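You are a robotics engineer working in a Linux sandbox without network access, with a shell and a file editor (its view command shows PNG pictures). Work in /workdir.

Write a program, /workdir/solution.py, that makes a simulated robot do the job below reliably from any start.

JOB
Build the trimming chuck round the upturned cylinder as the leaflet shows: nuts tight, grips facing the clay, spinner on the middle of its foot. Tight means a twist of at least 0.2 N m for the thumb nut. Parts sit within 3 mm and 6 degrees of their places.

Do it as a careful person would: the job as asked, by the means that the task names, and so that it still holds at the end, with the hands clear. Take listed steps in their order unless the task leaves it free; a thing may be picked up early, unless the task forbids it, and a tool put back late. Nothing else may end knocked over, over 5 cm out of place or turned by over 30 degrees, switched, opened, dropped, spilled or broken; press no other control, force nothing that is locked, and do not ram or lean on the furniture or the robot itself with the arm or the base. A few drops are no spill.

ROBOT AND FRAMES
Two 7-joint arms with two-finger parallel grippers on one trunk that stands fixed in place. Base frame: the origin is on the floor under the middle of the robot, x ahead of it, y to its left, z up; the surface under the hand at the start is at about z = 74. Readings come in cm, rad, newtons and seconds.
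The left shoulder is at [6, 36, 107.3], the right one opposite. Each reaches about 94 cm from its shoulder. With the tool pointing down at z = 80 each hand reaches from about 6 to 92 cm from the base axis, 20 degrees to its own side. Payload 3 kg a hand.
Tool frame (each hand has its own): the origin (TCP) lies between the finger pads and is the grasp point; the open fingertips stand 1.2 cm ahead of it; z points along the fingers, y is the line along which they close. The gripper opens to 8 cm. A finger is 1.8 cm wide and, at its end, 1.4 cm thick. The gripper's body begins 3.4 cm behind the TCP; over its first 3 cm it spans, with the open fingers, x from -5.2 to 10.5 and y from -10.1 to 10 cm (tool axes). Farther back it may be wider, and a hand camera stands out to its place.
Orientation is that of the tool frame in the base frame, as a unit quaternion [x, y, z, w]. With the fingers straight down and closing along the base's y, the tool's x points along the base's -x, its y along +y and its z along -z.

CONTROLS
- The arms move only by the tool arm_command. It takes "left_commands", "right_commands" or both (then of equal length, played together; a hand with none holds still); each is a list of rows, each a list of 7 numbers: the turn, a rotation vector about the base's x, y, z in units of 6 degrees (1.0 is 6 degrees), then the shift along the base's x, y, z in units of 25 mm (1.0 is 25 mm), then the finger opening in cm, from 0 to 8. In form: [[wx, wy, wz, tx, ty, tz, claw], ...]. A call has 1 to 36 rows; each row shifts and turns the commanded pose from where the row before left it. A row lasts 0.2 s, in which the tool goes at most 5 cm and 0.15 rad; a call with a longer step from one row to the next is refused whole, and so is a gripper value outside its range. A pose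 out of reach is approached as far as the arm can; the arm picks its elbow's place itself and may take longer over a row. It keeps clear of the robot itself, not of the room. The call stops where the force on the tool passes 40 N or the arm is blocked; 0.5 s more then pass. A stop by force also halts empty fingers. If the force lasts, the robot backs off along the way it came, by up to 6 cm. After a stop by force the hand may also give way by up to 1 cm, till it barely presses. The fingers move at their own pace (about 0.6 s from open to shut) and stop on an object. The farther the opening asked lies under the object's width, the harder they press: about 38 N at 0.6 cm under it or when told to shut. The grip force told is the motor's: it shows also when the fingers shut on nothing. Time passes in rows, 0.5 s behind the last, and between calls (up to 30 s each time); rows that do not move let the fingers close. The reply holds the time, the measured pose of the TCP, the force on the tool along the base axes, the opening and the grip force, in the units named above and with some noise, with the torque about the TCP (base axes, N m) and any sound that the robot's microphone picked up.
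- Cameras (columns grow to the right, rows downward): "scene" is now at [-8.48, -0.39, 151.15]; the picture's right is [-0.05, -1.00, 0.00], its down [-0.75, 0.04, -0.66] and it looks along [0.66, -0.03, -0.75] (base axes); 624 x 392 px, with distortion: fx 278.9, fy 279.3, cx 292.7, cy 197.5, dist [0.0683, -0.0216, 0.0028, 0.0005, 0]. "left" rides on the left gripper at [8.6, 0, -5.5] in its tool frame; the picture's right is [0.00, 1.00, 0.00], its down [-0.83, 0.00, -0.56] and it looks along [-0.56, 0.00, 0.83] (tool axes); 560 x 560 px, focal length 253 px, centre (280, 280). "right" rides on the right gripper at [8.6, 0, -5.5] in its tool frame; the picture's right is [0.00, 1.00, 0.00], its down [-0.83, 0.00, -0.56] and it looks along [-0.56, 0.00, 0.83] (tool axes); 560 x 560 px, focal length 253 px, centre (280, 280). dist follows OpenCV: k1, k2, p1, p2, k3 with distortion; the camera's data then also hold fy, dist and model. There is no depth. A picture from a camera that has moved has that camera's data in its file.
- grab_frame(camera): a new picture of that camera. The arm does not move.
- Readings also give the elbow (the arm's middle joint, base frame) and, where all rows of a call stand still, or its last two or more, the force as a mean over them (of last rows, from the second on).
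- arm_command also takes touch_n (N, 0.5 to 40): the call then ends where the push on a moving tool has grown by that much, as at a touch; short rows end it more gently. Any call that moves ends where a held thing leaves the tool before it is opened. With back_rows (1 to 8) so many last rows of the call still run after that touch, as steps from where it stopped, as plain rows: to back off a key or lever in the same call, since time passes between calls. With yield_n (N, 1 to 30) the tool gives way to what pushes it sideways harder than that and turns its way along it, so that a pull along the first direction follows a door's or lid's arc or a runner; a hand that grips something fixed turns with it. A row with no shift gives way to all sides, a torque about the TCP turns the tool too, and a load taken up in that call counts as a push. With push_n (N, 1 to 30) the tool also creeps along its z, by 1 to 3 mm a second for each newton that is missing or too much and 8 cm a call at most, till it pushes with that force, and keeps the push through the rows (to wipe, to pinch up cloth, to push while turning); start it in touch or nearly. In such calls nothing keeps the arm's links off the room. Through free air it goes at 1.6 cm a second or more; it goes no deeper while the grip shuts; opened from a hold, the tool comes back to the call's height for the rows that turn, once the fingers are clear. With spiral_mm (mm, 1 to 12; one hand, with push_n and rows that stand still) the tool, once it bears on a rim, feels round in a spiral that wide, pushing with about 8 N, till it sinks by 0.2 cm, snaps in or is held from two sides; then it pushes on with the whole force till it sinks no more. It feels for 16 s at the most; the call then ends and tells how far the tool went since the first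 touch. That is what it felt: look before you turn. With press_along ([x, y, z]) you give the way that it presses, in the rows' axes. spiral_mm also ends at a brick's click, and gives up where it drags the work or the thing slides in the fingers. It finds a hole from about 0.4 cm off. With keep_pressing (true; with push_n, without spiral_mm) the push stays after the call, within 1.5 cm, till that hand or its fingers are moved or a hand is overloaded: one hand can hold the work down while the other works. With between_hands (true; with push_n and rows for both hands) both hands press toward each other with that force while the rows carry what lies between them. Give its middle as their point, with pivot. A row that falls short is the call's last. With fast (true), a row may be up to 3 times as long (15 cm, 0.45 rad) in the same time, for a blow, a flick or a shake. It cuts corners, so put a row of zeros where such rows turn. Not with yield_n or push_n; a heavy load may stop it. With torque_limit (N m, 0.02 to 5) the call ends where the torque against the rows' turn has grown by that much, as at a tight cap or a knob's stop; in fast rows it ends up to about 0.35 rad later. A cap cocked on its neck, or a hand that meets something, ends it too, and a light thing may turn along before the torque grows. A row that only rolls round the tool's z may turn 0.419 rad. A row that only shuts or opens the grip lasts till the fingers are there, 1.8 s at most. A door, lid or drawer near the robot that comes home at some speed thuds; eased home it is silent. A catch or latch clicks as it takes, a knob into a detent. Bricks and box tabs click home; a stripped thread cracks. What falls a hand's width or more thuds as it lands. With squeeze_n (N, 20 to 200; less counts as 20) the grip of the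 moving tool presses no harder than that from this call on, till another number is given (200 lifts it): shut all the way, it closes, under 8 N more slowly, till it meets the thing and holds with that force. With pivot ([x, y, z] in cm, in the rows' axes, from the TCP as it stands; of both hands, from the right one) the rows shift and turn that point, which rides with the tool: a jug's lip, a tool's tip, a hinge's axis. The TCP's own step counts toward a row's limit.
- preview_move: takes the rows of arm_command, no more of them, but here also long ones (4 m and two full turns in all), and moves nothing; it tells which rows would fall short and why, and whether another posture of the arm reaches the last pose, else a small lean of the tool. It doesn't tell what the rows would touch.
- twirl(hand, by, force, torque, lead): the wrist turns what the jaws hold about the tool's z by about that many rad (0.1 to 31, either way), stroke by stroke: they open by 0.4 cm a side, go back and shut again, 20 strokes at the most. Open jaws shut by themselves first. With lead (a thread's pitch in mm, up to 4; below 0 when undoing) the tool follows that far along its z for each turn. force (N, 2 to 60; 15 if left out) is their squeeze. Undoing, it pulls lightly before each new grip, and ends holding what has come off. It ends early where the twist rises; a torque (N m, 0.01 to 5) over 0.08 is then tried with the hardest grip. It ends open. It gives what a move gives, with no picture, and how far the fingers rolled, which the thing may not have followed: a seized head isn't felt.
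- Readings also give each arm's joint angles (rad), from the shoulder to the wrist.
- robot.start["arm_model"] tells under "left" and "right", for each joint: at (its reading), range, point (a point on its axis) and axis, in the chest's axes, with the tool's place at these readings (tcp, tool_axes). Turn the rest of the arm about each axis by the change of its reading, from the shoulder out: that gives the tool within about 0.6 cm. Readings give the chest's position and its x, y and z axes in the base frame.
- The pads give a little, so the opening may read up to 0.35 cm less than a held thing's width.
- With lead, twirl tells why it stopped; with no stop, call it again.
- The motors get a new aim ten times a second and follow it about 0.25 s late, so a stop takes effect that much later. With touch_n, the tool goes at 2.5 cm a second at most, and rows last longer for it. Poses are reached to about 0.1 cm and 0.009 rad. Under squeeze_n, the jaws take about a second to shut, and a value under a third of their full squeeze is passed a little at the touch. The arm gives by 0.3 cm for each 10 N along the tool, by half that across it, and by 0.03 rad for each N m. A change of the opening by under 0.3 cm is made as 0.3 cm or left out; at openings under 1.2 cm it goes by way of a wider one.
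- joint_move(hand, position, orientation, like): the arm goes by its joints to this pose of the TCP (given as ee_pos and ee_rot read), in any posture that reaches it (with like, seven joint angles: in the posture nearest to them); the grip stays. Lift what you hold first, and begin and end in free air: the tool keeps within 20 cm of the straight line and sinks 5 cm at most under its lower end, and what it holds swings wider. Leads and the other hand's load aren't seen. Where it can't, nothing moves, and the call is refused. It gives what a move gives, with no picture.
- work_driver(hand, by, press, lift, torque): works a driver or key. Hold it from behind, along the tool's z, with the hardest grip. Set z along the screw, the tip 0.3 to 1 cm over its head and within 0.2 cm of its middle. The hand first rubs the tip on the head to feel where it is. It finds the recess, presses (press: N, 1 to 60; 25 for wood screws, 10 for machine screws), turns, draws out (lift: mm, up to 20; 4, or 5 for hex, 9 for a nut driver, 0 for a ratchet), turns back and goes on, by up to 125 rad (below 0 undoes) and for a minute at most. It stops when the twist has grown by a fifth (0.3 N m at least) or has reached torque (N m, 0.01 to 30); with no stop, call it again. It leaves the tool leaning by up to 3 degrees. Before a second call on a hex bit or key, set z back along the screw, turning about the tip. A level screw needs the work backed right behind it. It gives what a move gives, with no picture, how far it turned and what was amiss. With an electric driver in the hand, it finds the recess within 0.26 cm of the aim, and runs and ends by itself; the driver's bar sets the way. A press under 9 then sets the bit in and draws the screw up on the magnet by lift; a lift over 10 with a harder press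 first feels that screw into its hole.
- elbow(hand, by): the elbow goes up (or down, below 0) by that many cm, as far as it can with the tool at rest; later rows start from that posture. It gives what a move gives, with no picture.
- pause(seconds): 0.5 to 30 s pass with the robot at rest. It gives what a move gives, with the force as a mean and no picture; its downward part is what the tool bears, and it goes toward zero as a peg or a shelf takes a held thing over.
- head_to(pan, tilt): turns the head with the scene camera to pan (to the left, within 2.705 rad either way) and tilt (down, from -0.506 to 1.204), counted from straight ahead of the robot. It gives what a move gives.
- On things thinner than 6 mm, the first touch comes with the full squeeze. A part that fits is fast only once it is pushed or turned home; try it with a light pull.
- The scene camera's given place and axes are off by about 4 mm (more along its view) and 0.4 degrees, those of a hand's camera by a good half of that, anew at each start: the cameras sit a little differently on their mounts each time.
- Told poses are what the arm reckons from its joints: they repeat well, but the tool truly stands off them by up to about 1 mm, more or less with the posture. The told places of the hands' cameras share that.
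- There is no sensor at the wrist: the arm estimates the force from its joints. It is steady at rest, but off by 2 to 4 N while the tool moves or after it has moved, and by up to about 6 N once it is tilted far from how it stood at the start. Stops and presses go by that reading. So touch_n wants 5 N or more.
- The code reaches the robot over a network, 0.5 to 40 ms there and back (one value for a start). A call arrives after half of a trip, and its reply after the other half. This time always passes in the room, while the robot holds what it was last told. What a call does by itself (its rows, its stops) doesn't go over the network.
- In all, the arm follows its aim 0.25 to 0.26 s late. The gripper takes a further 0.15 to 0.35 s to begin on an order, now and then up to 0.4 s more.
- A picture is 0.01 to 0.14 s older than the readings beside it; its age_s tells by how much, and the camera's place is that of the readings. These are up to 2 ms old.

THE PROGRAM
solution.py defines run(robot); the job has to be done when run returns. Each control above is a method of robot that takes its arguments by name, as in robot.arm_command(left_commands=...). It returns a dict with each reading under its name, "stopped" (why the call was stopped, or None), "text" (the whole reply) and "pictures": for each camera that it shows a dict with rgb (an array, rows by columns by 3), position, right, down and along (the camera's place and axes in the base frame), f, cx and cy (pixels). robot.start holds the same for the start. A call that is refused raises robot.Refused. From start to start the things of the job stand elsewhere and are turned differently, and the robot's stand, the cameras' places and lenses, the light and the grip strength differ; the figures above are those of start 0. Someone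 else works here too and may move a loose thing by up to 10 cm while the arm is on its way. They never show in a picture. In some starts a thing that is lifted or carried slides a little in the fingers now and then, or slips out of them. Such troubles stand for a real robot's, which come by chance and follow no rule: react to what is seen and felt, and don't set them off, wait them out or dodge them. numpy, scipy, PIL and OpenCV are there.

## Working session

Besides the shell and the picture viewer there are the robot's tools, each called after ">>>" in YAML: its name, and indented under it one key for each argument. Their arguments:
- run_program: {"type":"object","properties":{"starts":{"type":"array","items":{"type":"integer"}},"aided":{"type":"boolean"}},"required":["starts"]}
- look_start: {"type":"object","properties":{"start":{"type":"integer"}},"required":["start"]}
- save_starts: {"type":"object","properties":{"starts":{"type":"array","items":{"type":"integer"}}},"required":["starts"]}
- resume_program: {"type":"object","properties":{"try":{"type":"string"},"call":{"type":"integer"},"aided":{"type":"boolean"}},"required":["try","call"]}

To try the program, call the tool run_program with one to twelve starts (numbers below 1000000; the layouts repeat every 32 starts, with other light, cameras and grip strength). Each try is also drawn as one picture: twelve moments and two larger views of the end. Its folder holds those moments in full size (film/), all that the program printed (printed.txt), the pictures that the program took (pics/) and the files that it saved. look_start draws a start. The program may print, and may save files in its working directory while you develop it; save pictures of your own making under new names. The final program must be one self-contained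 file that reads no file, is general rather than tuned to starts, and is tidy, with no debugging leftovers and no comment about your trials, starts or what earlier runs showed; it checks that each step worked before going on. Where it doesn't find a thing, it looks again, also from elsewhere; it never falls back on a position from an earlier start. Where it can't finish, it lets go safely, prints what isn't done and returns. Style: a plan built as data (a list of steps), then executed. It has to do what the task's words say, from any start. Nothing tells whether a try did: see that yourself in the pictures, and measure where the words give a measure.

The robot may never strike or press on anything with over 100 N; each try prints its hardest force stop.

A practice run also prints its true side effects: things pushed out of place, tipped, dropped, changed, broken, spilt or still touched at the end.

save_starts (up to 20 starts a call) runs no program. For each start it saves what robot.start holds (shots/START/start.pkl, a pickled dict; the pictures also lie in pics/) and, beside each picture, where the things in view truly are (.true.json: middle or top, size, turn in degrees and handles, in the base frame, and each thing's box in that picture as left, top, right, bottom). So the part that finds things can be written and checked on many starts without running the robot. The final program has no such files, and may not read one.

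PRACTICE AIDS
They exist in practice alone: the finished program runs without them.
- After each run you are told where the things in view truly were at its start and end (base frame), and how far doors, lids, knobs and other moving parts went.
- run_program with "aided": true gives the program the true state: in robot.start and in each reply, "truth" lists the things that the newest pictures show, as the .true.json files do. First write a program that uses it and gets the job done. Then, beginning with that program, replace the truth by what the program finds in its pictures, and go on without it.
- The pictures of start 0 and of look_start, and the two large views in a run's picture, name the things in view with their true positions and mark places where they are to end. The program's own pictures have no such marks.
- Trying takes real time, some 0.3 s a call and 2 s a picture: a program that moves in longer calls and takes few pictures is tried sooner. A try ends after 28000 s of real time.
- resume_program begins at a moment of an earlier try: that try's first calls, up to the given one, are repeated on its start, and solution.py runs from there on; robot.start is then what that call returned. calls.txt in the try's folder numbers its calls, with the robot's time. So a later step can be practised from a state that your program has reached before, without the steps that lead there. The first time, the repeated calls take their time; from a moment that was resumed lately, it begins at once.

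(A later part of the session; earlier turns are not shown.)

```bash
cd /workdir && cat src/30_vision.py
```

```text
# --------------------------------------------------------------------------------- vision

def ramp(value, low, high):
    return np.clip((value - low) / (high - low), 0, 1)


# Colour classes from a = log(red / green), b = log(blue / green) and log brightness, all
# counted from the grey of the table.
COLOURS = {
    'blue': lambda a, b, light: ramp(b - a, 0.25, 0.55),
    'red': lambda a, b, light: ramp(a + 0.2 * np.minimum(b + 0.3, 0), 0.35, 0.6),
    'yellow': lambda a, b, light: ramp(-b - 1.5 * a, 0.1, 0.25) * ramp(-b, 0.05, 0.2),
    'wood': lambda a, b, light: ramp(-b, 0.14, 0.22) * ramp(-b, 0.6, 0.45) * ramp(a, 0.5, 0.35),
    'clay': lambda a, b, light: ramp(a - b, 0.07, 0.13) * ramp(a - b, 0.46, 0.36),
    'black': lambda a, b, light: ramp(light, -0.25, -0.5) * ramp(b - 0.25 * np.minimum(light + 0.7, 0), -0.02, 0.04)
    * ramp(np.abs(b - a), 0.35, 0.22),
    'steel': lambda a, b, light: ramp(np.abs(a - b), 0.35, 0.2) * ramp(light, -0.8, -0.55),
    'purple': lambda a, b, light: ramp(np.minimum(a, b), 0.15, 0.3),
    None: lambda a, b, light: 0 * a,
}


class Camera:
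    """What is learnt about a hand camera: its colour cast and how it truly sits on its mount."""

    def __init__(self):
        self.mount = np.eye(4)
        self.casts = []


class View:
    """One picture of a hand camera, with the pose of the tool that took it."""

    def __init__(self, picture, camera, width):
        axes = np.c_[picture['right'], picture['down'], picture['along']]
        self.told = pose(Rotation.from_matrix(axes).as_matrix(), picture['position'])
        self.tool = self.told @ inverse(CAMERA_MOUNT)
        self.camera = camera
        self.f, self.middle = picture['f'], np.array([picture['cx'], picture['cy']]) - 0.5
        self.rgb = cv2.GaussianBlur(picture['rgb'].astype(np.float32), (0, 0), 0.6)
        self.hand = [s.at(self.tool) for s in finger_solids(width) + [PALM]]
        self.maps = {}
        camera.casts.append(np.median(self.chroma()[:330:4, ::4, :2], (0, 1)))

    @property
    def frame(self):
        return self.told @ self.camera.mount

    @property
    def eye(self):
        return self.frame[:3, 3]

    def chroma(self):
        log = np.log(cv2.GaussianBlur(self.rgb, (0, 0), 0.5) + 4)
        light = log[..., 1] - np.median(log[:330:4, ::4, 1])
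        return np.dstack([log[..., 0] - log[..., 1], log[..., 2] - log[..., 1], light])

    def colour(self, name):
        if name not in self.maps:
            a, b, light = np.moveaxis(self.chroma(), 2, 0)
            cast = np.median(self.camera.casts[:6], 0)
            self.maps[name] = COLOURS[name](a - cast[0], b - cast[1], light).astype(np.float32)
        return self.maps[name]

    def edges(self, spread):
        """Edge strength in eight directions, spread over so many pixels."""
        if spread not in self.maps:
            log = np.log(cv2.GaussianBlur(self.rgb, (0, 0), 0.7) + 20)
            gx, gy = (cv2.Sobel(log, cv2.CV_32F, *order, scale=1 / 8) for order in ((1, 0), (0, 1)))
            xx, xy, yy = (gx * gx).mean(2), (gx * gy).mean(2), (gy * gy).mean(2)
            size, way = np.sqrt(xx + yy), np.arctan2(2 * xy, xx - yy)
            strength = size ** 2 / (size ** 2 + 0.025 ** 2)
            disc = cv2.getStructuringElement(cv2.MORPH_ELLIPSE, (2 * spread + 1,) * 2)
            self.maps[spread] = np.array([
                cv2.dilate((255 * strength * ramp(np.cos(way - k * np.pi / 4), 0.5, 0.9)).astype(np.uint8), disc)
                for k in range(8)])
        return self.maps[spread]

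    def project(self, points):
        local = apply(inverse(self.frame), points)
        depth = np.maximum(local[..., 2], 0.01)
        return local[..., :2] / depth[..., None] * self.f + self.middle, depth

    def inside(self, pixels):
        return ((pixels > 4) & (pixels < 2 * self.middle - 4)).all(-1)

    def sees(self, points, screens=()):
        """Which points lie in the picture with neither the hand nor a screen before them."""
        seen, eye = self.inside(self.project(points)[0]), self.eye
        rays = unit(points - eye)
        solids = self.hand + list(screens)
        offsets = np.array([solid.centre for solid in solids]) - eye
        radii = np.array([solid.radius for solid in solids])
        square_tangents = (offsets ** 2).sum(1) - radii ** 2
        grazed = offsets @ rays.T > np.where(square_tangents > 0, np.sqrt(np.abs(square_tangents)), -1e9)[:, None]
        for k in np.flatnonzero(grazed.any(1)):
            some = seen & grazed[k]
            seen[some] = ~solids[k].hides(eye, points[some] - 0.12 * rays[some], 0.03)
        return seen

    def sample(self, image, pixels):
        pixels = np.clip(pixels, -9, 2000).astype(np.float32)
        return cv2.remap(image, pixels, None, cv2.INTER_LINEAR, borderMode=cv2.BORDER_REPLICATE)


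Trace = namedtuple('Trace', 'points pixels normal pull sort outline weight')


def trace(shape, T, view, screens=()):
    """The edge points that a shape in pose T shows in a view.

    normal points across the edge in the picture; pull is the shift along it per cm of motion.
    """
    eye, points = view.eye, apply(T, shape.rim)
    along, one, two, out = np.moveaxis(shape.vectors @ T[:3, :3].T, 1, 0)
    ray = unit(eye - points)
    facing = np.sort([(one * ray).sum(1), (two * ray).sum(1)], 0)
    outline = (facing[0] <= 0) & (facing[1] > 0) & (shape.sort <= CREASE)
    keep = outline | (shape.sort == CREASE) & (facing[0] > 0.1) | (shape.sort > CREASE) & (facing[0] > 0.25)
    plane = np.cross(ray, along)
    visible_length = shape.length * norm(plane)
    if shape.colour == 'steel':
        top = keep & (np.maximum(one[:, 2], two[:, 2]) > 0.6)
        outline, out = top, np.where(top[:, None], out * [1, 1, 0], out)
        points[top, 2] -= BEVEL
        visible_length *= np.where(top, 1, 0.15)
    plane = unit(plane) * np.sign((plane * out).sum(1))[:, None]
    keep[keep] = view.sees(points[keep], screens) if keep.any() else False
    if len(shape.solids) > 1:
        for solid in shape.at(T):
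            keep[keep] = ~solid.hides(eye, points[keep] + 0.03 * (ray + plane)[keep], -0.01)
            some = keep & outline
            outline[some] = ~solid.hides(eye, points[some] + 0.1 * plane[some] - 30 * ray[some], -0.01)
    pixels, depth = view.project(points[keep])
    across = (plane[keep] @ view.frame[:3, :3])[:, :2]
    pull = plane[keep] * (view.f / depth / np.maximum(norm(across), 0.1))[:, None]
    weight = np.minimum(visible_length[keep] * view.f / depth / 5, 1)
    return Trace(points[keep], pixels, unit(across), pull, shape.sort[keep], outline[keep], weight)


def measure(shape, view, edge, reach):
    """Offset in pixels of the likeliest edge within reach of each traced point, and how clear it is."""
    steps = span(reach + 2, 0.5)
    across = edge.pixels[:, None] + steps[:, None] * edge.normal[:, None]
    along = edge.normal[:, None, ::-1] * [1, -1]
    strip = sum(view.sample(view.rgb, across + k * along) for k in (-1.2, 0, 1.2)) / 3
    strip /= strip.mean((1, 2), keepdims=True) + 20
    slope = strip[:, 5:-3] - strip[:, 3:-5]
    size = np.sqrt((slope ** 2).mean(2))
    grey = strip.mean(2)
    line = edge.sort == LINE
    size[line] = np.maximum((grey[:, :-8] + grey[:, 8:]) / 2 - grey[:, 4:-4], 0)[line]
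    trust = np.ones_like(size)
    hole = edge.sort == HOLE
    trust[hole] = np.where(slope.mean(2) > 0, 1, 0.25)[hole]
    if shape.colour:
        tint = view.sample(view.colour(shape.colour), across)
        inner, outer = tint[:, :-8], tint[:, 8:]
        trust[edge.outline] = (0.3 + 0.4 * inner + 0.3 * np.maximum(inner - outer, 0))[edge.outline]
    steps = steps[4:-4]
    peak = np.zeros(size.shape, bool)
    peak[:, 1:-1] = (size[:, 1:-1] >= size[:, :-2]) & (size[:, 1:-1] > size[:, 2:])
    merit = peak * trust * size / (size + 0.06) * np.exp(-(steps / reach) ** 2)
    rows, best = np.arange(len(size)), merit.argmax(1).clip(1, len(steps) - 2)
    before, top, after = (size[rows, best + k] for k in (-1, 0, 1))
    offset = steps[best] + 0.25 * np.clip((before - after) / (before - 2 * top + after - 1e-9), -1, 1)
    return offset, peak[rows, best] * trust[rows, best] * top ** 2 / (top ** 2 + 0.02 ** 2)


def sightings(shape, T, views, screens, slack):
    """Per view: the traced edges, their measured offsets and their weights in a fit."""
    for view in views:
        edge = trace(shape, T, view, screens)
        if len(edge.points) > 5:
            reach = np.clip(slack * np.median(norm(edge.pull)), 2, 14)
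            offset, clear = measure(shape, view, edge, reach)
            yield view, edge, offset, edge.weight * clear, reach


FREE = (1, 1, 1, 15, 15, 15)
LEVEL = (1, 1, 0.02, 0.2, 0.2, 15)


def fit(shape, T, views, screens=(), sigma=FREE, axes=np.eye(3), slack=0.5):
    """Refine a pose.  sigma says how far it may be off along and about the given axes."""
    start, change = T, np.zeros(7)
    prior = np.diag(1 / np.r_[sigma, 0.25] ** 2)
    for share in (1, 1, 0.7, 0.5, 0.3, 0.15, 0, 0):
        rows = []
        for _, edge, offset, weight, reach in sightings(shape, T, views, screens, share * slack):
            lever = np.cross(edge.points - T[:3, 3], edge.pull) * np.radians(1)
            rows.append(np.c_[edge.pull @ axes, lever @ axes, edge.outline, offset - change[6] * edge.outline,
                              weight, np.full(len(offset), reach)])
        if not rows:
            break
        J, offset, weight, reach = np.split(np.vstack(rows), [7, 8, 9], 1)
        step = np.zeros(7)
        for tolerance in (0.6, 0.4, 0.25):
            robust = weight / (1 + ((offset - J @ step[:, None]) / (tolerance * reach)) ** 2) ** 2 / (0.4 * reach) ** 2
            step = np.linalg.solve(J.T @ (robust * J) + prior, (J.T @ (robust * offset))[:, 0] - prior @ change)
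        change += step
        T = pose(spin(axes @ change[3:6]) @ start[:3, :3], start[:3, 3] + axes @ change[:3])
    return T


def match(shape, T, views, screens=()):
    """How well the pictures bear out a pose: about 1 if they do, 0 or less if not; None if unseen."""
    gain = outline = tint = tinted = 0.0
    for view, edge, offset, weight, _ in sightings(shape, T, views, screens, 0):
        doubt = np.where(edge.outline | (edge.sort > CREASE), 0.35, 0.15)
        gain += (weight * np.exp(-(offset / 1.1) ** 2) - doubt * edge.weight).sum()
        outline += edge.weight[edge.outline | (edge.sort == LINE)].sum()
        skin, normals = apply(T, shape.skin), shape.normals @ T[:3, :3].T
        skin = skin[(dot(normals, unit(view.eye - skin)) > 0.2) & ((normals[:, 2] > 0.5) | (shape.colour != 'steel'))]
        skin = skin[view.sees(skin, screens)]
        if len(skin):
            tint += view.sample(view.colour(shape.colour), view.project(skin)[0][:, None]).mean() * weight.sum()
            tinted += weight.sum()
    if outline < 4:
        return None
    lacking = max(0, 0.7 - tint / (tinted + 1e-6)) if shape.colour else 0
    return gain / outline - lacking


def sweep(shape, R, centres, views, screens=(), slack=0.2):
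    """A quick, rough match for one orientation at many places near each other."""
    middle = centres.mean(0)
    total, count = np.zeros(len(centres)), 1e-6
    for view in views:
        edge = trace(shape, pose(R, middle), view, screens)
        if len(edge.points) < 6:
            continue
        some = np.random.default_rng(0).permutation(len(edge.points))[:90]
        edge = Trace(*(field[some] for field in edge))
        spread = int(np.clip(round(slack * np.median(norm(edge.pull))), 1, 4))
        pixels = view.project(centres[:, None] - middle + edge.points)[0]
        column, row = np.moveaxis(pixels.round().astype(int).clip(0, len(view.rgb) - 1), 2, 0)
        way = np.round(np.arctan2(edge.normal[:, 1], edge.normal[:, 0]) / (np.pi / 8)).astype(int) % 8
        value = view.edges(spread)[way, row, column] / 255
        if shape.colour:
            inner, outer = (view.sample(view.colour(shape.colour), pixels + side * (spread + 1) * edge.normal)
                            for side in (-1, 1))
            value += edge.outline * (inner - 0.7 * outer)
        total += (value - 0.3) @ edge.weight
        count += edge.weight[edge.outline].sum()
    return total / count


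def colour_map(colour, points, views, screens=()):
    """How much each point is of a colour, over all views that show it; nearer views count more."""
    total, count = np.zeros(len(points)), np.full(len(points), 1e-9)
    for view in views:
        pixels, depth = view.project(points)
        column, row = pixels.round().astype(int).clip(0, len(view.rgb) - 1).T
        weight = view.sees(points, screens) / norm(points - view.eye) ** 4
        total += weight * view.colour(colour)[row, column]
        count += weight
    return total / count


def calibrate(camera, plate, views):
    """Find how a camera sits on its mount, from views of the plate's rings.  Returns the plate's pose."""
    change = np.zeros(10)
    prior = np.diag(1 / np.array([0.3, 0.3, 0.3, 0.3, 0.3, 0.3, 1, 1, 0.06, 1]) ** 2)
    camera.mount, start = np.eye(4), plate
    for slack in (0.5, 0.5, 0.4, 0.3, 0.2, 0.1, 0, 0):
        rows = []
        for view, edge, offset, weight, reach in sightings(RINGS, plate, views, PLATE.at(plate)[1:], slack):
            R = view.frame[:3, :3]
            lever = np.cross(edge.points - view.eye, edge.pull) * np.radians(1)
            yaw = np.cross(edge.points - plate[:3, 3], edge.pull) @ Z * np.radians(1)
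            rows.append(np.c_[-edge.pull @ R, -lever @ R, edge.pull, yaw, offset, weight, np.full(len(offset), reach)])
        J, offset, weight, reach = np.split(np.vstack(rows), [10, 11, 12], 1)
        step = np.zeros(10)
        for tolerance in (0.8, 0.4, 0.25):
            robust = weight / (1 + ((offset - J @ step[:, None]) / (tolerance * reach)) ** 2) ** 2 / (0.6 * reach) ** 2
            step = np.linalg.solve(J.T @ (robust * J) + prior, (J.T @ (robust * offset))[:, 0] - prior @ change)
        change += step
        camera.mount, plate = pose(spin(change[3:6]), change[:3]), shifted(start, change[6:9]) @ pose(turn(Z, change[9]))
    return plate
```

```bash
cd /workdir && cat src/40_world.py
```

```text
# ---------------------------------------------------------------------- what is on the table

class Trouble(Exception):
    """Something did not go as planned."""


class Moved(Trouble):
    """The plate has to be found again."""


class Hopeless(Exception):
    """The job cannot be finished."""


class Part:
    """A part: loose at pose T, or mounted, with its seat given in the plate's frame.

    In a hand, T is its pose in the tool frame, and seen is the pose that best fits its picture:
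    the two differ because the grip squashes it.
    """

    def __init__(self, kind, T):
        self.kind, self.T, self.seat, self.seen = kind, T, None, T

    def solids(self):
        return self.kind.shape.at(self.T)

    @property
    def middle(self):
        return self.T[:3, 3]

    @property
    def upright(self):
        return self.kind.lying(self.T)[0] == 0


def peaks(values, points, spacing, least):
    """The points of highest value, some way apart, best first."""
    values = values.copy()
    while values.max() > least:
        best = points[values.argmax()]
        yield best
        values[norm(points - best) < spacing] = least


def table_points(step, height):
    """A grid over the table, and the shape of a picture of it."""
    xs, ys = np.arange(31, 102, step), np.arange(-84, 84, step)
    return lattice(xs, ys, [height]), (len(xs), len(ys))


def views_of(point, views, screens=(), count=3):
    """The nearest views that show a point."""
    around = point + circle(1.0, 0.5, 6)
    showing = [view for view in views if view.sees(around, screens).mean() > 0.6]
    return sorted(showing, key=lambda view: norm(view.eye - point))[:count]


def best_fit(shape, starts, views, screens, sigma, slack, keep):
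    """Sweep each (orientation, centres) start, refine the best few and return (match, pose)."""
    swept = []
    for R, centres in starts:
        scores = sweep(shape, R, centres, views, screens, slack / 2)
        swept.append((scores.max(), pose(R, centres[scores.argmax()])))
    fitted = [fit(shape, T, views, screens, sigma, slack=slack) for _, T in sorted(swept, key=first, reverse=True)[:keep]]
    return max(((match(shape, T, views, screens) or -1, T) for T in fitted), key=first)


def first(pair):
    return pair[0]


class World:
    """The plate, the parts and whatever the hands must keep clear of."""

    def __init__(self):
        self.plate, self.plate_solids, self.parts = None, [], []
        self.boards, self.furniture, self.walls, self.cloth = [], [], [], []
        self.slots = []

    def set_plate(self, T):
        self.plate, self.plate_solids = T, PLATE.at(T)
        for part in self.parts:
            if part.seat is not None:
                part.T = T @ part.seat

    def screens(self, *without):
        """What may stand in a camera's way."""
        return self.plate_solids + self.clutter(*without)

    def clutter(self, *without):
        return self.furniture + [solid for part in self.parts if part not in without for solid in part.solids()]

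    def loose(self, kind=None):
        return [part for part in self.parts if part.seat is None and kind in (None, part.kind)]

    def obstacles(self, *without):
        return self.screens(*without) + self.boards + self.walls + self.cloth + [TABLE_TOP]

    def ground(self, points):
        """The height of the surface under each point."""
        heights = np.full(len(points), TABLE)
        for solid in self.boards + self.plate_solids[:1]:
            over = solid.distance(points * [1, 1, 0] + solid.centre[2] * Z) < 0
            heights[over] = solid.corners[:, 2].max()
        return heights

    def find_fixtures(self, views):
        """Find the two boards, the plate between them, the leaflet, the walls and the cloth."""
        points, shape = table_points(1.0, TABLE + BOARD_HEIGHT)
        wood = cv2.blur(colour_map('wood', points, views).reshape(shape), (21, 27)).ravel()
        boards = []
        for middle in itertools.islice(peaks(wood, points, 30, 0.35), 2):
            starts = [(turn(Z, yaw), middle + lattice(span(4, 0.5), span(4, 0.5), [0])) for yaw in range(-44, 45, 4)]
            boards.append(best_fit(BOARD, starts, views_of(middle, views, count=4), (), LEVEL, 1.0, 3)[1])
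        if len(boards) < 2:
            raise Trouble('the boards were not found')
        left = max(boards, key=lambda T: T[1, 3])
        self.boards = [solid for T in boards for solid in BOARD.at(T)]
        self.furniture = [solid.at(left) for solid in [RACK] + PEGS]
        self.slots = [left @ slot for slot in ROD_SLOTS]
        middle = (boards[0][:3, 3] + boards[1][:3, 3]) / 2
        self.find_plate(middle, views)

        middle = self.plate[:3, 3] * [1, 1, 0] + [25, 0, TABLE]
        starts = [(turn(Z, yaw), middle + lattice(span(10, 0.5), span(10, 0.5), [0])) for yaw in range(-12, 13, 3)]
        leaflet = best_fit(LEAFLET, starts, views_of(middle - 10 * X, views, count=6), (), LEVEL, 1.0, 3)[1]
        self.furniture += LEAFLET.at(leaflet)
        self.walls = [box((leaflet[0, 3] + 9, 300), (-300, 300), (0, 300), berth=(1, 3))]

        points, shape = table_points(1.0, TABLE)
        purple = (colour_map('purple', points, views).reshape(shape) > 0.5).sum(0) > 8
        if purple.any():
            self.walls.append(box((-100, 300), (-300, points[:shape[1], 1][purple].max()), (0, 300), berth=(1, 4)))
        self.find_cloth(views)

    def find_plate(self, near, views):
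        """Look for the plate around a point: by its rim, then by its studs and rails."""
        middle = near * [1, 1, 0] + (TABLE + PLATE_HEIGHT) * Z
        views = views_of(middle, views, self.furniture, 4)
        for reach, step, yaws in ((12, 0.5, [0]), (1, 0.25, range(-60, 60, 3))):
            starts = [(turn(Z, yaw), middle + lattice(span(reach, step), span(reach, step), [0])) for yaw in yaws]
            good, T = best_fit(PLATE, starts, views, self.furniture, LEVEL, 2 * step, 4)
            middle = T[:3, 3]
        if good < 0.1:
            raise Trouble('the plate was not found')
        if self.plate is not None:
            T = min((T @ pose(turn(Z, way)) for way in WAYS), key=lambda twin: apart(twin, self.plate)[1])
        self.set_plate(T)

    def refit_plate(self, views, screens):
        """Measure the plate anew in close views, by its rings."""
        level = pose(turn(Z, bearing(self.plate[:, 0])), [*self.plate[:2, 3], TABLE + PLATE_HEIGHT])
        found = []
        for start in (level, fit(PLATE, level, views, screens, LEVEL, slack=0.8)):
            before = screens + PLATE.at(start)[1:]
            T = fit(RINGS, start, views, before, (0.3, 0.3, 0.1, 0.2, 0.2, 2), slack=0.2)
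            found.append(((match(RINGS, T, views, before) or -1) + (match(PLATE, T, views, screens) or 0), T))
        good, T = max(found, key=first)
        note('plate', round(good, 2), *np.round(apart(T, self.plate), 2))
        if good < 0.2:
            raise Moved('the plate is not where it was')
        self.set_plate(T)

    def find_cloth(self, views):
        """Wrap each large yellow heap, sector by sector, in solids that rise from its rim."""
        points, shape = table_points(1.0, TABLE + 1)
        yellow = colour_map('yellow', points, views, self.furniture).reshape(shape) > 0.5
        heaps, _ = ndimage.label(ndimage.binary_opening(ndimage.binary_fill_holes(yellow), np.ones((3, 3))))
        points[:, 2] += np.minimum(1.5 * ndimage.distance_transform_edt(heaps), 4).ravel()
        for heap in np.flatnonzero(np.bincount(heaps.ravel())[1:] > 80) + 1:
            tops = points[heaps.ravel() == heap]
            for way in range(0, 360, 45):
                sector = tops[np.abs(wrap(bearing((tops - tops.mean(0)).T) - way)) < 30]
                feet = (sector[:, None] * [1, 1, 0] + square(0.6, TABLE - 3)).reshape(-1, 3)
                self.cloth += [Solid(sector, feet, berth=(-0.8, 1))] if len(sector) else []

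    def locate(self, kind, near, views, screens, reach=1.5):
        """The likeliest pose of a part of some kind near a point, as (match, pose)."""
        views = views_of(near, views, screens)
        if not views:
            return -1, pose(p=near)
        for slot in self.slots if kind.shape is ROD else ():
            if norm(slot[:3, 3] - near) < 1:
                start = slot[:3, :3], slot[:3, 3] + lattice(span(0.6, 0.1), span(0.6, 0.1), [0])
                return best_fit(ROD, [start], views, screens, (0.3, 0.3, 0.003, 0.01, 0.01, 3), 0.2, 1)
        screens = [solid for solid in screens if any(
            solid.hides(view.eye, near[None], kind.shape.radius + reach)[0] for view in views)]
        grid = near * [1, 1, 0] + lattice(span(reach, 0.25), span(reach, 0.25), [0])
        around = circle(kind.shape.radius, 0, 24)
        heights = self.ground(near + around)
        stances = [(np.eye(3), grid + self.ground(grid)[:, None] * Z)]
        if np.ptp(heights) > 0:
            edge = unit(np.cross((heights - heights.mean()) @ around, Z))
            stances += [(turn(edge, tilt), grid + heights.min() * Z) for tilt in (12, 24)]
        found = []
        for rest, orientations in enumerate(kind.orientations):
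            starts = [(tilt @ R, feet + kind.height(tilt @ R) * Z)
                      for tilt, feet in stances[:1 if rest else None] for R in orientations]
            found.append(self.rested(kind, best_fit(kind.shape, starts, views, screens, FREE, 0.5, 3)[1], views, screens))
        return max(found, key=lambda pair: pair[0] - kind.unlikely[kind.lying(pair[1])[0]])

    def rested(self, kind, T, views, screens):
        """Refine a pose: level on its surface, unless the pictures clearly show it otherwise."""
        T = fit(kind.shape, T, views, screens)
        under = self.ground(apply(T, kind.shape.corners))
        R = align(kind.lying(T)[1], Z) @ T[:3, :3]
        level = fit(kind.shape, pose(R, [*T[:2, 3], under.max() + kind.height(R)]), views, screens, LEVEL)
        good, tilted = (match(kind.shape, guess, views, screens) or -1 for guess in (level, T))
        tilted -= 0.05 if np.ptp(under) > 0 else 0.2
        good, T = (good, level) if good > tilted else (tilted, T)
        sunk = max([(solid.distance(apply(T, kind.shape.skin)) < -0.1).mean() for solid in screens] + [0])
        return good - (sunk > 0.45), T

    def follow(self, part, views):
        """Measure a loose part anew in close views.  Returns whether it is still there."""
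        kind, screens = part.kind, self.screens(part)
        good, T = self.locate(kind, part.middle, views, screens)
        if kind.shape is not ROD:
            good, T = max(self.rested(kind, part.T, views, screens), (good, T), key=first)
        note('follow', kind.name, round(good, 2), *np.round(apart(kind.twin(T, part.T), part.T), 2), T=T)
        if good > kind.clear:
            part.T = kind.twin(T, part.T)
        return good > kind.clear

    def spots(self, kind, views, screens):
        """Where a part of some kind may be: by its colour, or, if it is a rod, in the rack or by its outline."""
        points, shape = table_points(5 if kind.shape is ROD else 0.5, 0)
        points[:, 2] = self.ground(points) + kind.height(np.eye(3))
        if kind.shape is not ROD:
            tint = colour_map(kind.shape.colour, points, views, screens).reshape(shape)
            size = 2 * int(1.2 * kind.shape.radius) + 1
            values = (cv2.blur(tint, (size, size)) - cv2.blur(tint, (3 * size + 2,) * 2)).ravel()
        else:
            yield from (slot[:3, 3] for slot in self.slots)
            values = np.zeros(len(points))
            for k, middle in enumerate(points):
                near = views_of(middle, views, screens, 2)
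                tile = middle * [1, 1, 0] + lattice(span(2.5, 0.25), span(2.5, 0.25), [0])
                tile[:, 2] = self.ground(tile)
                for R in itertools.chain(*kind.orientations) if near else ():
                    scores = sweep(kind.shape, R, tile + kind.height(R) * Z, near, screens)
                    if scores.max() > values[k]:
                        values[k], points[k] = scores.max(), tile[scores.argmax()] + kind.height(R) * Z
        for solid in self.walls + self.cloth:
            values[solid.distance(points) < 0.8] = 0
        values[np.abs(points[:, 1] - self.plate[1, 3]) > TABLE_REACH] = 0
        yield from peaks(values, points, 2.2, 0.12)

    def search(self, kind, views):
        """Look in the views for the parts of a kind that are missing.  Returns how many still are."""
        missing = kind.count - sum(part.kind is kind for part in self.parts)
        screens, found = self.screens(), []
        spots = (spot for spot in self.spots(kind, views, screens) if not self.taken(spot, 0.4))
        for spot in itertools.islice(spots, 3 * missing + 3 if missing else 0):
            if any(good > kind.clear and kind.shape.distance(apply(inverse(T), spot)) < 0.5 for good, T in found):
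                continue
            found.append(self.locate(kind, spot, views, screens))
            if sum(good > kind.clear + 0.15 for good, _ in found) == missing:
                break
        for good, T in sorted(found, key=first, reverse=True):
            if missing and good > kind.clear and not self.taken(T[:3, 3], 0.4):
                self.parts.append(Part(kind, T))
                missing -= 1
        return missing

    def taken(self, point, margin):
        return any(part.kind.shape.distance(apply(inverse(part.T), point)) < margin for part in self.parts)
```

```bash
cd /workdir && cat src/50_arm.py src/60_planner.py src/70_plan.py
```

```text
# ------------------------------------------------------------------------------- the arms

def lean(T):
    return np.degrees(np.arccos(np.clip(-T[..., 2, 2], -1, 1)))


def backed(T, by):
    return shifted(T, -by * T[..., :3, 2])


def raised(T, by):
    return shifted(T, by * Z)


def skin_of(solids, step):
    return np.vstack([solid.surface(step)[:, :3] for solid in solids])


BODY_SKIN = np.vstack([skin_of(BODY[:1], 1.5), skin_of(BODY[1:], 0.6)])
FINGER_SKIN = skin_of(FINGER, 0.4)
PARKED_HAND = box((-6, 10.5), (-10.5, 10.5), (-35, 1.2), berth=(2, 6))

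# spare is the reach that is left, roll counts from the middle of the last joint's range, bend lies
# between the tool and the line from the shoulder, and swivel tips the plane of the two from upright.
Posture = namedtuple('Posture', 'wrist spare roll bend swivel')


class Arm:
    """One arm with its gripper and camera."""

    def __init__(self, robot, name):
        self.robot, self.name = robot, name
        self.side = 1 if name == 'left' else -1
        self.shoulder = np.array([6, 36 * self.side, 107.3])
        self.parking = pose(DOWN, (37, 42, 105) if name == 'left' else (56, -35, 104))
        self.camera, self.bias = Camera(), np.zeros(3)
        self.opening, self.load, self.load_width = 8, None, 0

    def read(self, reply):
        self.tool = pose(Rotation.from_quat(reply[self.name + '_ee_rot']).as_matrix(),
                         reply[self.name + '_ee_pos'] + self.bias)
        self.width = reply[self.name + '_gripper_width']
        self.force, self.torque = (np.array(reply[self.name + key]) for key in ('_wrist_force', '_ft_torque'))

    def look(self):
        view = View(self.robot.grab_frame(camera=self.name)['pictures'][self.name], self.camera, self.width)
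        self.bias = self.bias + view.tool[:3, 3] - self.tool[:3, 3]
        self.tool = view.tool
        return view

    def posture(self, T):
        """How the arm stands in some tool poses."""
        along = T[..., :3, 2]
        flange = T[..., :3, 3] - 20.7 * along
        line = unit(flange - self.shoulder)
        out = unit(line - along * dot(line, along)[..., None])
        aside = unit(np.cross(Z, line))
        wrist = flange - 8.8 * out
        roll = np.degrees(np.arctan2(dot(out, T[..., :3, 1]), dot(out, T[..., :3, 0])))
        return Posture(wrist, 71.9 - norm(wrist - self.shoulder), wrap(roll + 180 + 45 * self.side),
                       angle(line, along), np.degrees(np.arctan2(dot(along, aside), dot(along, np.cross(aside, line)))))

    def strain(self, T):
        """A cost for coming near the arm's limits; infinite beyond them."""
        _, spare, roll, bend, swivel = self.posture(T)
        cost = ramp(spare, 2.5, 0.2) + 0.6 * ramp(np.abs(roll), 100, 155) + ramp(bend, 50, 22) + (swivel / 40) ** 2
        return np.where((spare > 0.2) & (np.abs(roll) < 155) & (bend > 22) & (np.abs(swivel) < 60), cost, np.inf)

    def hand(self, tools, opening, load):
        """Balls (x, y, z, radius) that cover the hand, the wrist and a load in some tool poses."""
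        finger = FINGER_SKIN + opening / 2 * Y
        groups = [(finger, 0), (finger * [-1, -1, 1], 0), (BODY_SKIN, 0.15)]
        if load:
            groups.append((apply(load.T, load.kind.shape.skin), 0))
        return np.vstack([np.c_[self.posture(np.array(tools)).wrist, np.full(len(tools), 6)]] + [
            np.c_[apply(T, points), np.full(len(points), radius)] for T in tools for points, radius in groups])

    def glide(self, A, B, step=4.0, degrees=7.0):
        """Poses from A to B, one for each row, that turn the way round which the wrist allows."""
        def split(T):
            tip = align(-Z, T[:3, 2])
            return rotvec(tip), bearing(-(tip.T @ T[:3, 0])), self.posture(T).roll + bearing(T[:3, 3] - self.shoulder)

        (tip_a, yaw_a, wound_a), (tip_b, yaw_b, wound_b) = split(A), split(B)
        swing = wound_b - wound_a + wrap(yaw_b - yaw_a - wound_b + wound_a)
        count = int(max(apart(A, B)[0] / step, np.hypot(swing, norm(tip_b - tip_a)) / degrees)) + 1
        share = np.arange(1, count + 1) / count
        R = spin(tip_a + np.outer(share, tip_b - tip_a)) @ turn(Z, yaw_a + share * swing) @ DOWN
        return list(pose(R, A[:3, 3] + np.outer(share, B[:3, 3] - A[:3, 3])))

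    def play(self, poses, **options):
        """Go through the poses, one a row.  Returns why the arm stopped early, or None."""
        poses = [self.tool] + list(poses)
        rows = [[*rotvec(B[:3, :3] @ A[:3, :3].T) / 6, *(B[:3, 3] - A[:3, 3]) / 2.5, self.opening]
                for A, B in zip(poses, poses[1:] + poses[-1:])]
        for k in range(0, len(rows), 36):
            reply = self.robot.arm_command(**{self.name + '_commands': np.array(rows[k:k + 36]).tolist()}, **options)
            self.read(reply)
            if reply['stopped']:
                return reply['stopped']
        return None

    def follow(self, poses, **options):
        """Go through the poses in free air."""
        stopped = self.play(poses, **options)
        if stopped or not close(self.tool, poses[-1], 1.5, 6):
            raise Trouble(f'the {self.name} arm did not get there: {stopped or "it fell short"}')

    def go(self, T, step=2.0, **options):
        self.follow(self.glide(self.tool, T, step), **options)

    def settle(self, T):
        """Take out what is left of a miss."""
        for _ in range(2):
            if not close(self.tool, T, 0.025, 0.3):
                self.go(T, 0.5)

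    def feel(self, T, newtons, step=0.2):
        """Go toward a pose till the hand meets something."""
        return self.play(self.glide(self.tool, T, step), touch_n=newtons)

    def set_fingers(self, opening, **options):
        self.opening = float(np.clip(opening, 0, 8))
        self.play([self.tool], **options)

# ------------------------------------------------------------------- choosing grasps and ways

# A Move takes a part with the tool at pick and lets it go with the tool at place: on its seat
# if it is final, else on a free spot of the table.  held is the part's pose in the tool frame.
Move = namedtuple('Move', 'cost part arm pick opening width held place final')
Holds = namedtuple('Holds', 'tool held width opening exact cost')
PITCHES = span(56, 8)
NUT_OPENING = 3.5


def holds_on(part):
    """All the ways to close the fingers on a part.  A part that is taken askew turns into line with them."""
    kind, rows = part.kind, []
    for jaw, T, sign in itertools.product(kind.jaws, part.T @ kind.turns, (1, -1)):
        axis = sign * T[:3, :3] @ jaw.axis
        if abs(axis[2]) > 0.55:
            continue
        lines = [axis] + [unit(axis * [1, 1, 0])] * int(abs(axis[2]) > 0.15)
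        if len(kind.turns) < 24:
            lines += [turn(Z, twist) @ lines[-1] for twist in (-30, -20, -10, 10, 20, 30) if abs(twist) * len(kind.turns) < 181]
        pitch, depth, play = lattice(PITCHES, jaw.depths, (0.9, 0.45)).T
        rise = 1.2 * np.cos(np.radians(pitch)) + 0.9 * np.abs(np.sin(np.radians(pitch))) - depth
        for line, (rank, centre) in itertools.product(lines, enumerate(apply(T, jaw.centres))):
            up, askew = unit(Z - line * line[2]), angle(axis, line)
            tool = pose(np.c_[np.cross(up, line), line, -up] @ turn(Y, pitch), centre + np.outer(rise, up))
            lined_up = pose(align(axis, line), centre) @ shifted(part.T, -centre)
            cost = (lean(tool) / 22) ** 2 + 1.5 * (jaw.depths[0] - depth) + 0.9 - play + 0.2 * rank + askew / 8
            rows.append(np.c_[tool.reshape(-1, 16), (inverse(tool) @ lined_up).reshape(-1, 16), 0 * cost + jaw.width,
                              np.minimum(jaw.width + 2 * play + askew / 15, 8), 0 * cost + (jaw.exact and askew < 1), cost])
    rows = np.vstack(rows)
    rows = rows[np.unique((rows[:, np.r_[:16, 32:34]] * 50).round(), axis=0, return_index=True)[1]]
    return Holds(rows[:, :16].reshape(-1, 4, 4), rows[:, 16:32].reshape(-1, 4, 4), *rows[:, 32:].T)


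def cheapest(costs, surcharge, tries=2500):
    """The index and sum of the least cost plus surcharge, which is dear to compute; (None, inf) if none."""
    best, least = None, np.inf
    for flat in np.argsort(costs, axis=None)[:tries]:
        index = np.unravel_index(flat, costs.shape)
        if costs[index] + (0 if best is None else 0.3) >= least:
            break
        total = costs[index] + surcharge(*index)
        if total < least:
            best, least = index, total
    return best, least


class Planner:
    """Chooses poses and ways that the arms can reach and that keep them clear of everything."""

    def __init__(self, world, arms):
        self.world, self.arms = world, arms
        self.shunned, self.detours = [], 0

    def crowding(self, arm, tools, opening, solids, load=None):
        """A cost for how near the hand comes to the solids in these poses; infinite if too near."""
        if not np.isfinite(arm.strain(np.array(tools))).all():
            return np.inf
        balls, cost = arm.hand(tools, opening, load), 0.0
        balls = balls[np.argsort(balls[:, 2] - balls[:, 3])]
        bottoms = balls[:, 2] - balls[:, 3]
        for solid in solids + [PARKED_HAND.at(other.parking) for other in self.arms if other is not arm]:
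            low = balls[:np.searchsorted(bottoms, solid.corners[:, 2].max() + solid.berth[1])]
            low = low[norm(low[:, :3] - solid.centre) < solid.radius + solid.berth[1] + low[:, 3]]
            if len(low):
                distance = (solid.distance(low[:, :3]) - low[:, 3]).min()
                if distance < solid.berth[0]:
                    return np.inf
                cost += 1.5 * ramp(distance, *solid.berth[::-1]) ** 2
        return cost

    def effort(self, arm, tools):
        """A cost for taking up tool poses: strain, the way there, and bad luck with them before."""
        distance, degrees = apart(tools, arm.tool)
        return (arm.strain(tools) + 0.4 * ramp(distance, 0, 60) + 0.4 * ramp(degrees, 0, 180)
                + sum(1.5 * close(tools, T, 1.5, 25) for T in self.shunned))

    def pick_checker(self, arm, holds):
        solids = self.world.obstacles()

        @functools.cache
        def check(k):
            tool = holds.tool[k]
            return self.crowding(arm, [tool, backed(tool, 2), backed(tool, 5), raised(tool, 2)], holds.opening[k], solids)
        return check

    def placing(self, arm, part, held, tool, width):
        """The crowding where a part is set down from above and let go."""
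        solids = self.world.obstacles(part) + [
            solid.at(tool @ held) for solid in part.kind.shape.solids]
        return self.crowding(arm, [raised(tool, h) for h in (0, 1.5, 4)], width + 0.8, solids)

    def mounting(self, part, seat):
        """The best move that takes a part straight to a seat, or None."""
        holds, moves = holds_on(part), []
        goals = raised(self.world.plate @ seat, part.kind.gap) @ part.kind.turns
        places = goals @ inverse(holds.held)[:, None]
        for arm in self.arms:
            picking, known = self.pick_checker(arm, holds), {}

            def surcharge(k, j):
                key = (places[k, j] * 20).round().astype(int).tobytes()
                if key not in known and picking(k) < np.inf:
                    known[key] = self.placing(arm, part, holds.held[k], places[k, j], holds.width[k])
                return picking(k) + known.get(key, np.inf)

            costs = (np.where(holds.exact, holds.cost, np.inf) + self.effort(arm, holds.tool))[:, None] + (
                self.effort(arm, places) + (lean(places) / 12) ** 2)
            index, cost = cheapest(costs, surcharge, 20000)
            if index:
                k = index[0]
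                moves.append(Move(cost, part, arm, holds.tool[k], holds.opening[k], holds.width[k], holds.held[k],
                                  places[index], True))
        return min(moves, key=first, default=None)

    def free_spots(self, part):
        """The clearest spots on the table before the plate, where both arms reach."""
        spots = lattice(np.arange(40, 54, 2), np.arange(-16, 28, 2), [TABLE + 0.5])
        room = np.min([solid.distance(spots) for solid in self.world.obstacles(part) if solid is not TABLE_TOP], 0)
        values = np.minimum(room, 11) - 0.1 * np.abs(spots[:, 1] - 4) + 10
        return [spot - 0.5 * Z for spot in itertools.islice(peaks(np.where(room > 4, values, 0), spots, 8, 0), 3)]

    def release_costs(self, kind, held):
        """For each hold and each pitch of the tool: what it costs to let the part go like that."""
        pitches = span(60, 3)
        ups = (DOWN @ turn(Y, pitches))[:, 2] @ held[..., :3, :3]
        tilts = np.degrees(np.arccos(np.clip([(ups @ twins.T).max(-1) for twins in kind.ups], -1, 1)))
        turns_left = np.array([angle(rest[2], Z) / 90 for rest in kind.rests])[tilts.argmin(0)]
        tilt = tilts.min(0)
        cost = 20 * turns_left + 2 * (tilt / kind.settle) ** 2 + (pitches / 30) ** 2
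        return pitches, np.where(tilt < kind.settle, cost, np.inf), turns_left

    def setting_down(self, arm, part, held, width):
        """The best tool pose to set a held part down on the table, as (cost, pose)."""
        pitches, costs, _ = self.release_costs(part.kind, held)
        spots = self.free_spots(part)
        choices = lattice(range(len(pitches)), range(0, 360, 30), range(len(spots)), (0.05, 0.4, 0.8))
        pitch, spot, drop = choices[:, 0].astype(int), choices[:, 2].astype(int), choices[:, 3]
        if not spots:
            return np.inf, None
        R = turn(Z, choices[:, 1]) @ DOWN @ turn(Y, pitches[pitch]) @ held[:3, :3]
        height = -(R[:, 2] @ part.kind.shape.corners.T).min(1)
        tools = pose(R, np.array(spots)[spot] + np.outer(height + drop, Z)) @ inverse(held)
        costs = costs[pitch] + self.effort(arm, tools) + 0.3 * spot + 3 * drop
        index, cost = cheapest(costs, lambda k: self.placing(arm, part, held, tools[k], width), 400)
        return cost, index and tools[index]

    def staging(self, part):
        """The best move that takes a part to a free spot, as near upright as one move can, or None."""
        holds, moves = holds_on(part), []
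        least = self.release_costs(part.kind, holds.held)[1].min(1)
        for arm in self.arms:
            picking, known, places = self.pick_checker(arm, holds), {}, {}

            def surcharge(k):
                if picking(k) == np.inf:
                    return np.inf
                key = (inverse(holds.held[k])[2] * 20).round().astype(int).tobytes()
                if key not in known:
                    known[key] = self.setting_down(arm, part, holds.held[k], holds.width[k])[0]
                return picking(k) + max(known[key] - least[k] - 1, 0)

            index, cost = cheapest(holds.cost + least + self.effort(arm, holds.tool), surcharge)
            if index:
                k = index[0]
                moves.append(Move(cost + 5 - 0.8 * least[k], part, arm, holds.tool[k], holds.opening[k], holds.width[k], holds.held[k],
                                  None, False))
        return min(moves, key=first, default=None)

    def next_move(self, parts, seat):
        """The best move for one of the parts.  Detours by the table grow dearer as they add up."""
        direct = min(filter(None, (self.mounting(part, seat) for part in parts)), key=first, default=None)
        if direct and direct.cost < 6:
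            return direct
        moves = [move._replace(cost=move.cost + 4 * self.detours * move.part.upright)
                 for move in map(self.staging, parts) if move]
        return min(moves + [direct] * bool(direct), key=first, default=None)

    def lookout(self, arm, point, distance, without=(), avoid=()):
        """A tool pose, unlike those to avoid, from which the camera sees a point, as (cost, pose)."""
        axis = np.cross(unit((point - arm.shoulder) * [1, 1, 0]), Z)
        yaw, tip, back = lattice(range(0, 360, 20), (0, 15, 30, 45), (0, 4, 9)).T
        tools = backed(pose(turn(axis, tip) @ turn(Z, yaw) @ DOWN, point), distance + back[:, None])
        costs = (self.effort(arm, tools) + (tip / 22) ** 2 + 0.15 * back
                 + sum(4 * ramp(apart(tools, T)[1], 75, 20) for T in avoid))
        screens, solids, around = self.world.screens(*without), self.world.obstacles(), point + circle(1.2, 0.3, 8)

        def surcharge(k):
            eye = (tools[k] @ CAMERA_MOUNT)[:3, 3]
            hidden = np.any([solid.hides(eye, around) for solid in screens], 0).mean()
            return 5 * hidden + 2 * self.crowding(arm, [tools[k], raised(tools[k], 2)], 8, solids)

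        index, cost = cheapest(costs, surcharge)
        return cost, index and tools[index]

    def route(self, arm, goal):
        """Poses, one for each row, that take the tool to a goal clear of everything."""
        start, solids = arm.tool, self.world.obstacles()
        opening = arm.width if arm.load else max(arm.width, arm.opening)
        hang = 1.2 if arm.load is None else arm.load.kind.shape.radius + norm(arm.load.T[:3, 3])

        def over(T, height, farthest=200):
            return pose(T[:3, :3], [min(T[0, 3], farthest), T[1, 3], max(T[2, 3], height)])

        ways = [[]] * int(close(start, goal, 7, 45))
        for height, farthest in itertools.product(np.array([0, 4, 9]) + 86 + hang, (200, 70, 55)):
            ways.append([over(start, height), over(start, height, farthest), over(goal, height, farthest), over(goal, height)])
        ways += [[over(backed(start, 8), 90 + hang, farthest), over(backed(goal, 8), 90 + hang, farthest)] for farthest in (200, 55)]
        best, least = None, np.inf
        for rank, via in enumerate(ways):
            if 0.3 * rank >= least:
                break
            poses = [start]
            for T in via + [goal]:
                if not close(poses[-1], T, 0.01, 0.1):
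                    poses += arm.glide(poses[-1], T)
            inner = [T for T in poses[1:-1] if not close(T, start, 1, 3)]
            cost = 0.3 * rank + (self.crowding(arm, inner, opening, solids, arm.load) if inner else 0)
            if cost < least:
                best, least = poses[1:] or [goal], cost
        if best is None:
            raise Trouble(f'no clear way for the {arm.name} arm')
        return best

    def strokes(self, nut, degrees):
        """The best way to turn a nut, as (cost, arm, first tool pose in the nut's frame, stroke), or None."""
        solids, options = self.world.obstacles(), [(np.inf, None)]
        for pitch, arm in itertools.product(sorted(span(32, 4), key=abs), self.arms):
            if (pitch / 12) ** 2 > min(options, key=first)[0]:
                break
            holds = pose(turn(Z, -12.0 * np.arange(30)) @ DOWN @ turn(Y, pitch), 0.95 * Z)
            tools = nut @ holds
            costs = arm.strain(tools) + [self.crowding(arm, [T, raised(T, 3)], NUT_OPENING, solids) for T in tools]
            for start, steps in itertools.product(range(0, 30, 3), range(2, 16)):
                worst = costs[np.arange(start, start + steps + 1) % 30].max()
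                options.append((worst + (pitch / 12) ** 2 + degrees / steps / 120 + self.effort(arm, tools[start]),
                                arm, holds[start], 12 * steps))
        best = min(options, key=first)
        return best if best[1] else None
# ------------------------------------------------------------------------------- the plan

Step = namedtuple('Step', 'action kind seat')


def seat_at(way, radius, height):
    """A part's place in the plate's frame."""
    return pose(turn(Z, way)) @ pose(p=(radius, 0, height))


NUT_TRAVEL, NUT_PITCH = 0.6, 0.1
PLAN = [
    *(Step('mount', 'slider', seat_at(way, 7.4, 0.9)) for way in WAYS),
    *(step for way in WAYS for step in (Step('mount', 'nut', seat_at(way, STUD_RADIUS, 2.54 + NUT_TRAVEL)),
                                        Step('tighten', 'nut', seat_at(way, STUD_RADIUS, 2.54)))),
    Step('mount', 'cushion', seat_at(0, 0, 0.5)),
    *(Step('mount', 'rod', seat_at(way, 5.4, 3.0)) for way in WAYS),
    Step('mount', 'cylinder', seat_at(0, 0, 5.25)),
    *(Step('mount', 'grip', seat_at(way, 4.7, 5.6)) for way in WAYS),
    Step('mount', 'spinner', seat_at(0, 0, 10.17)),
]
```

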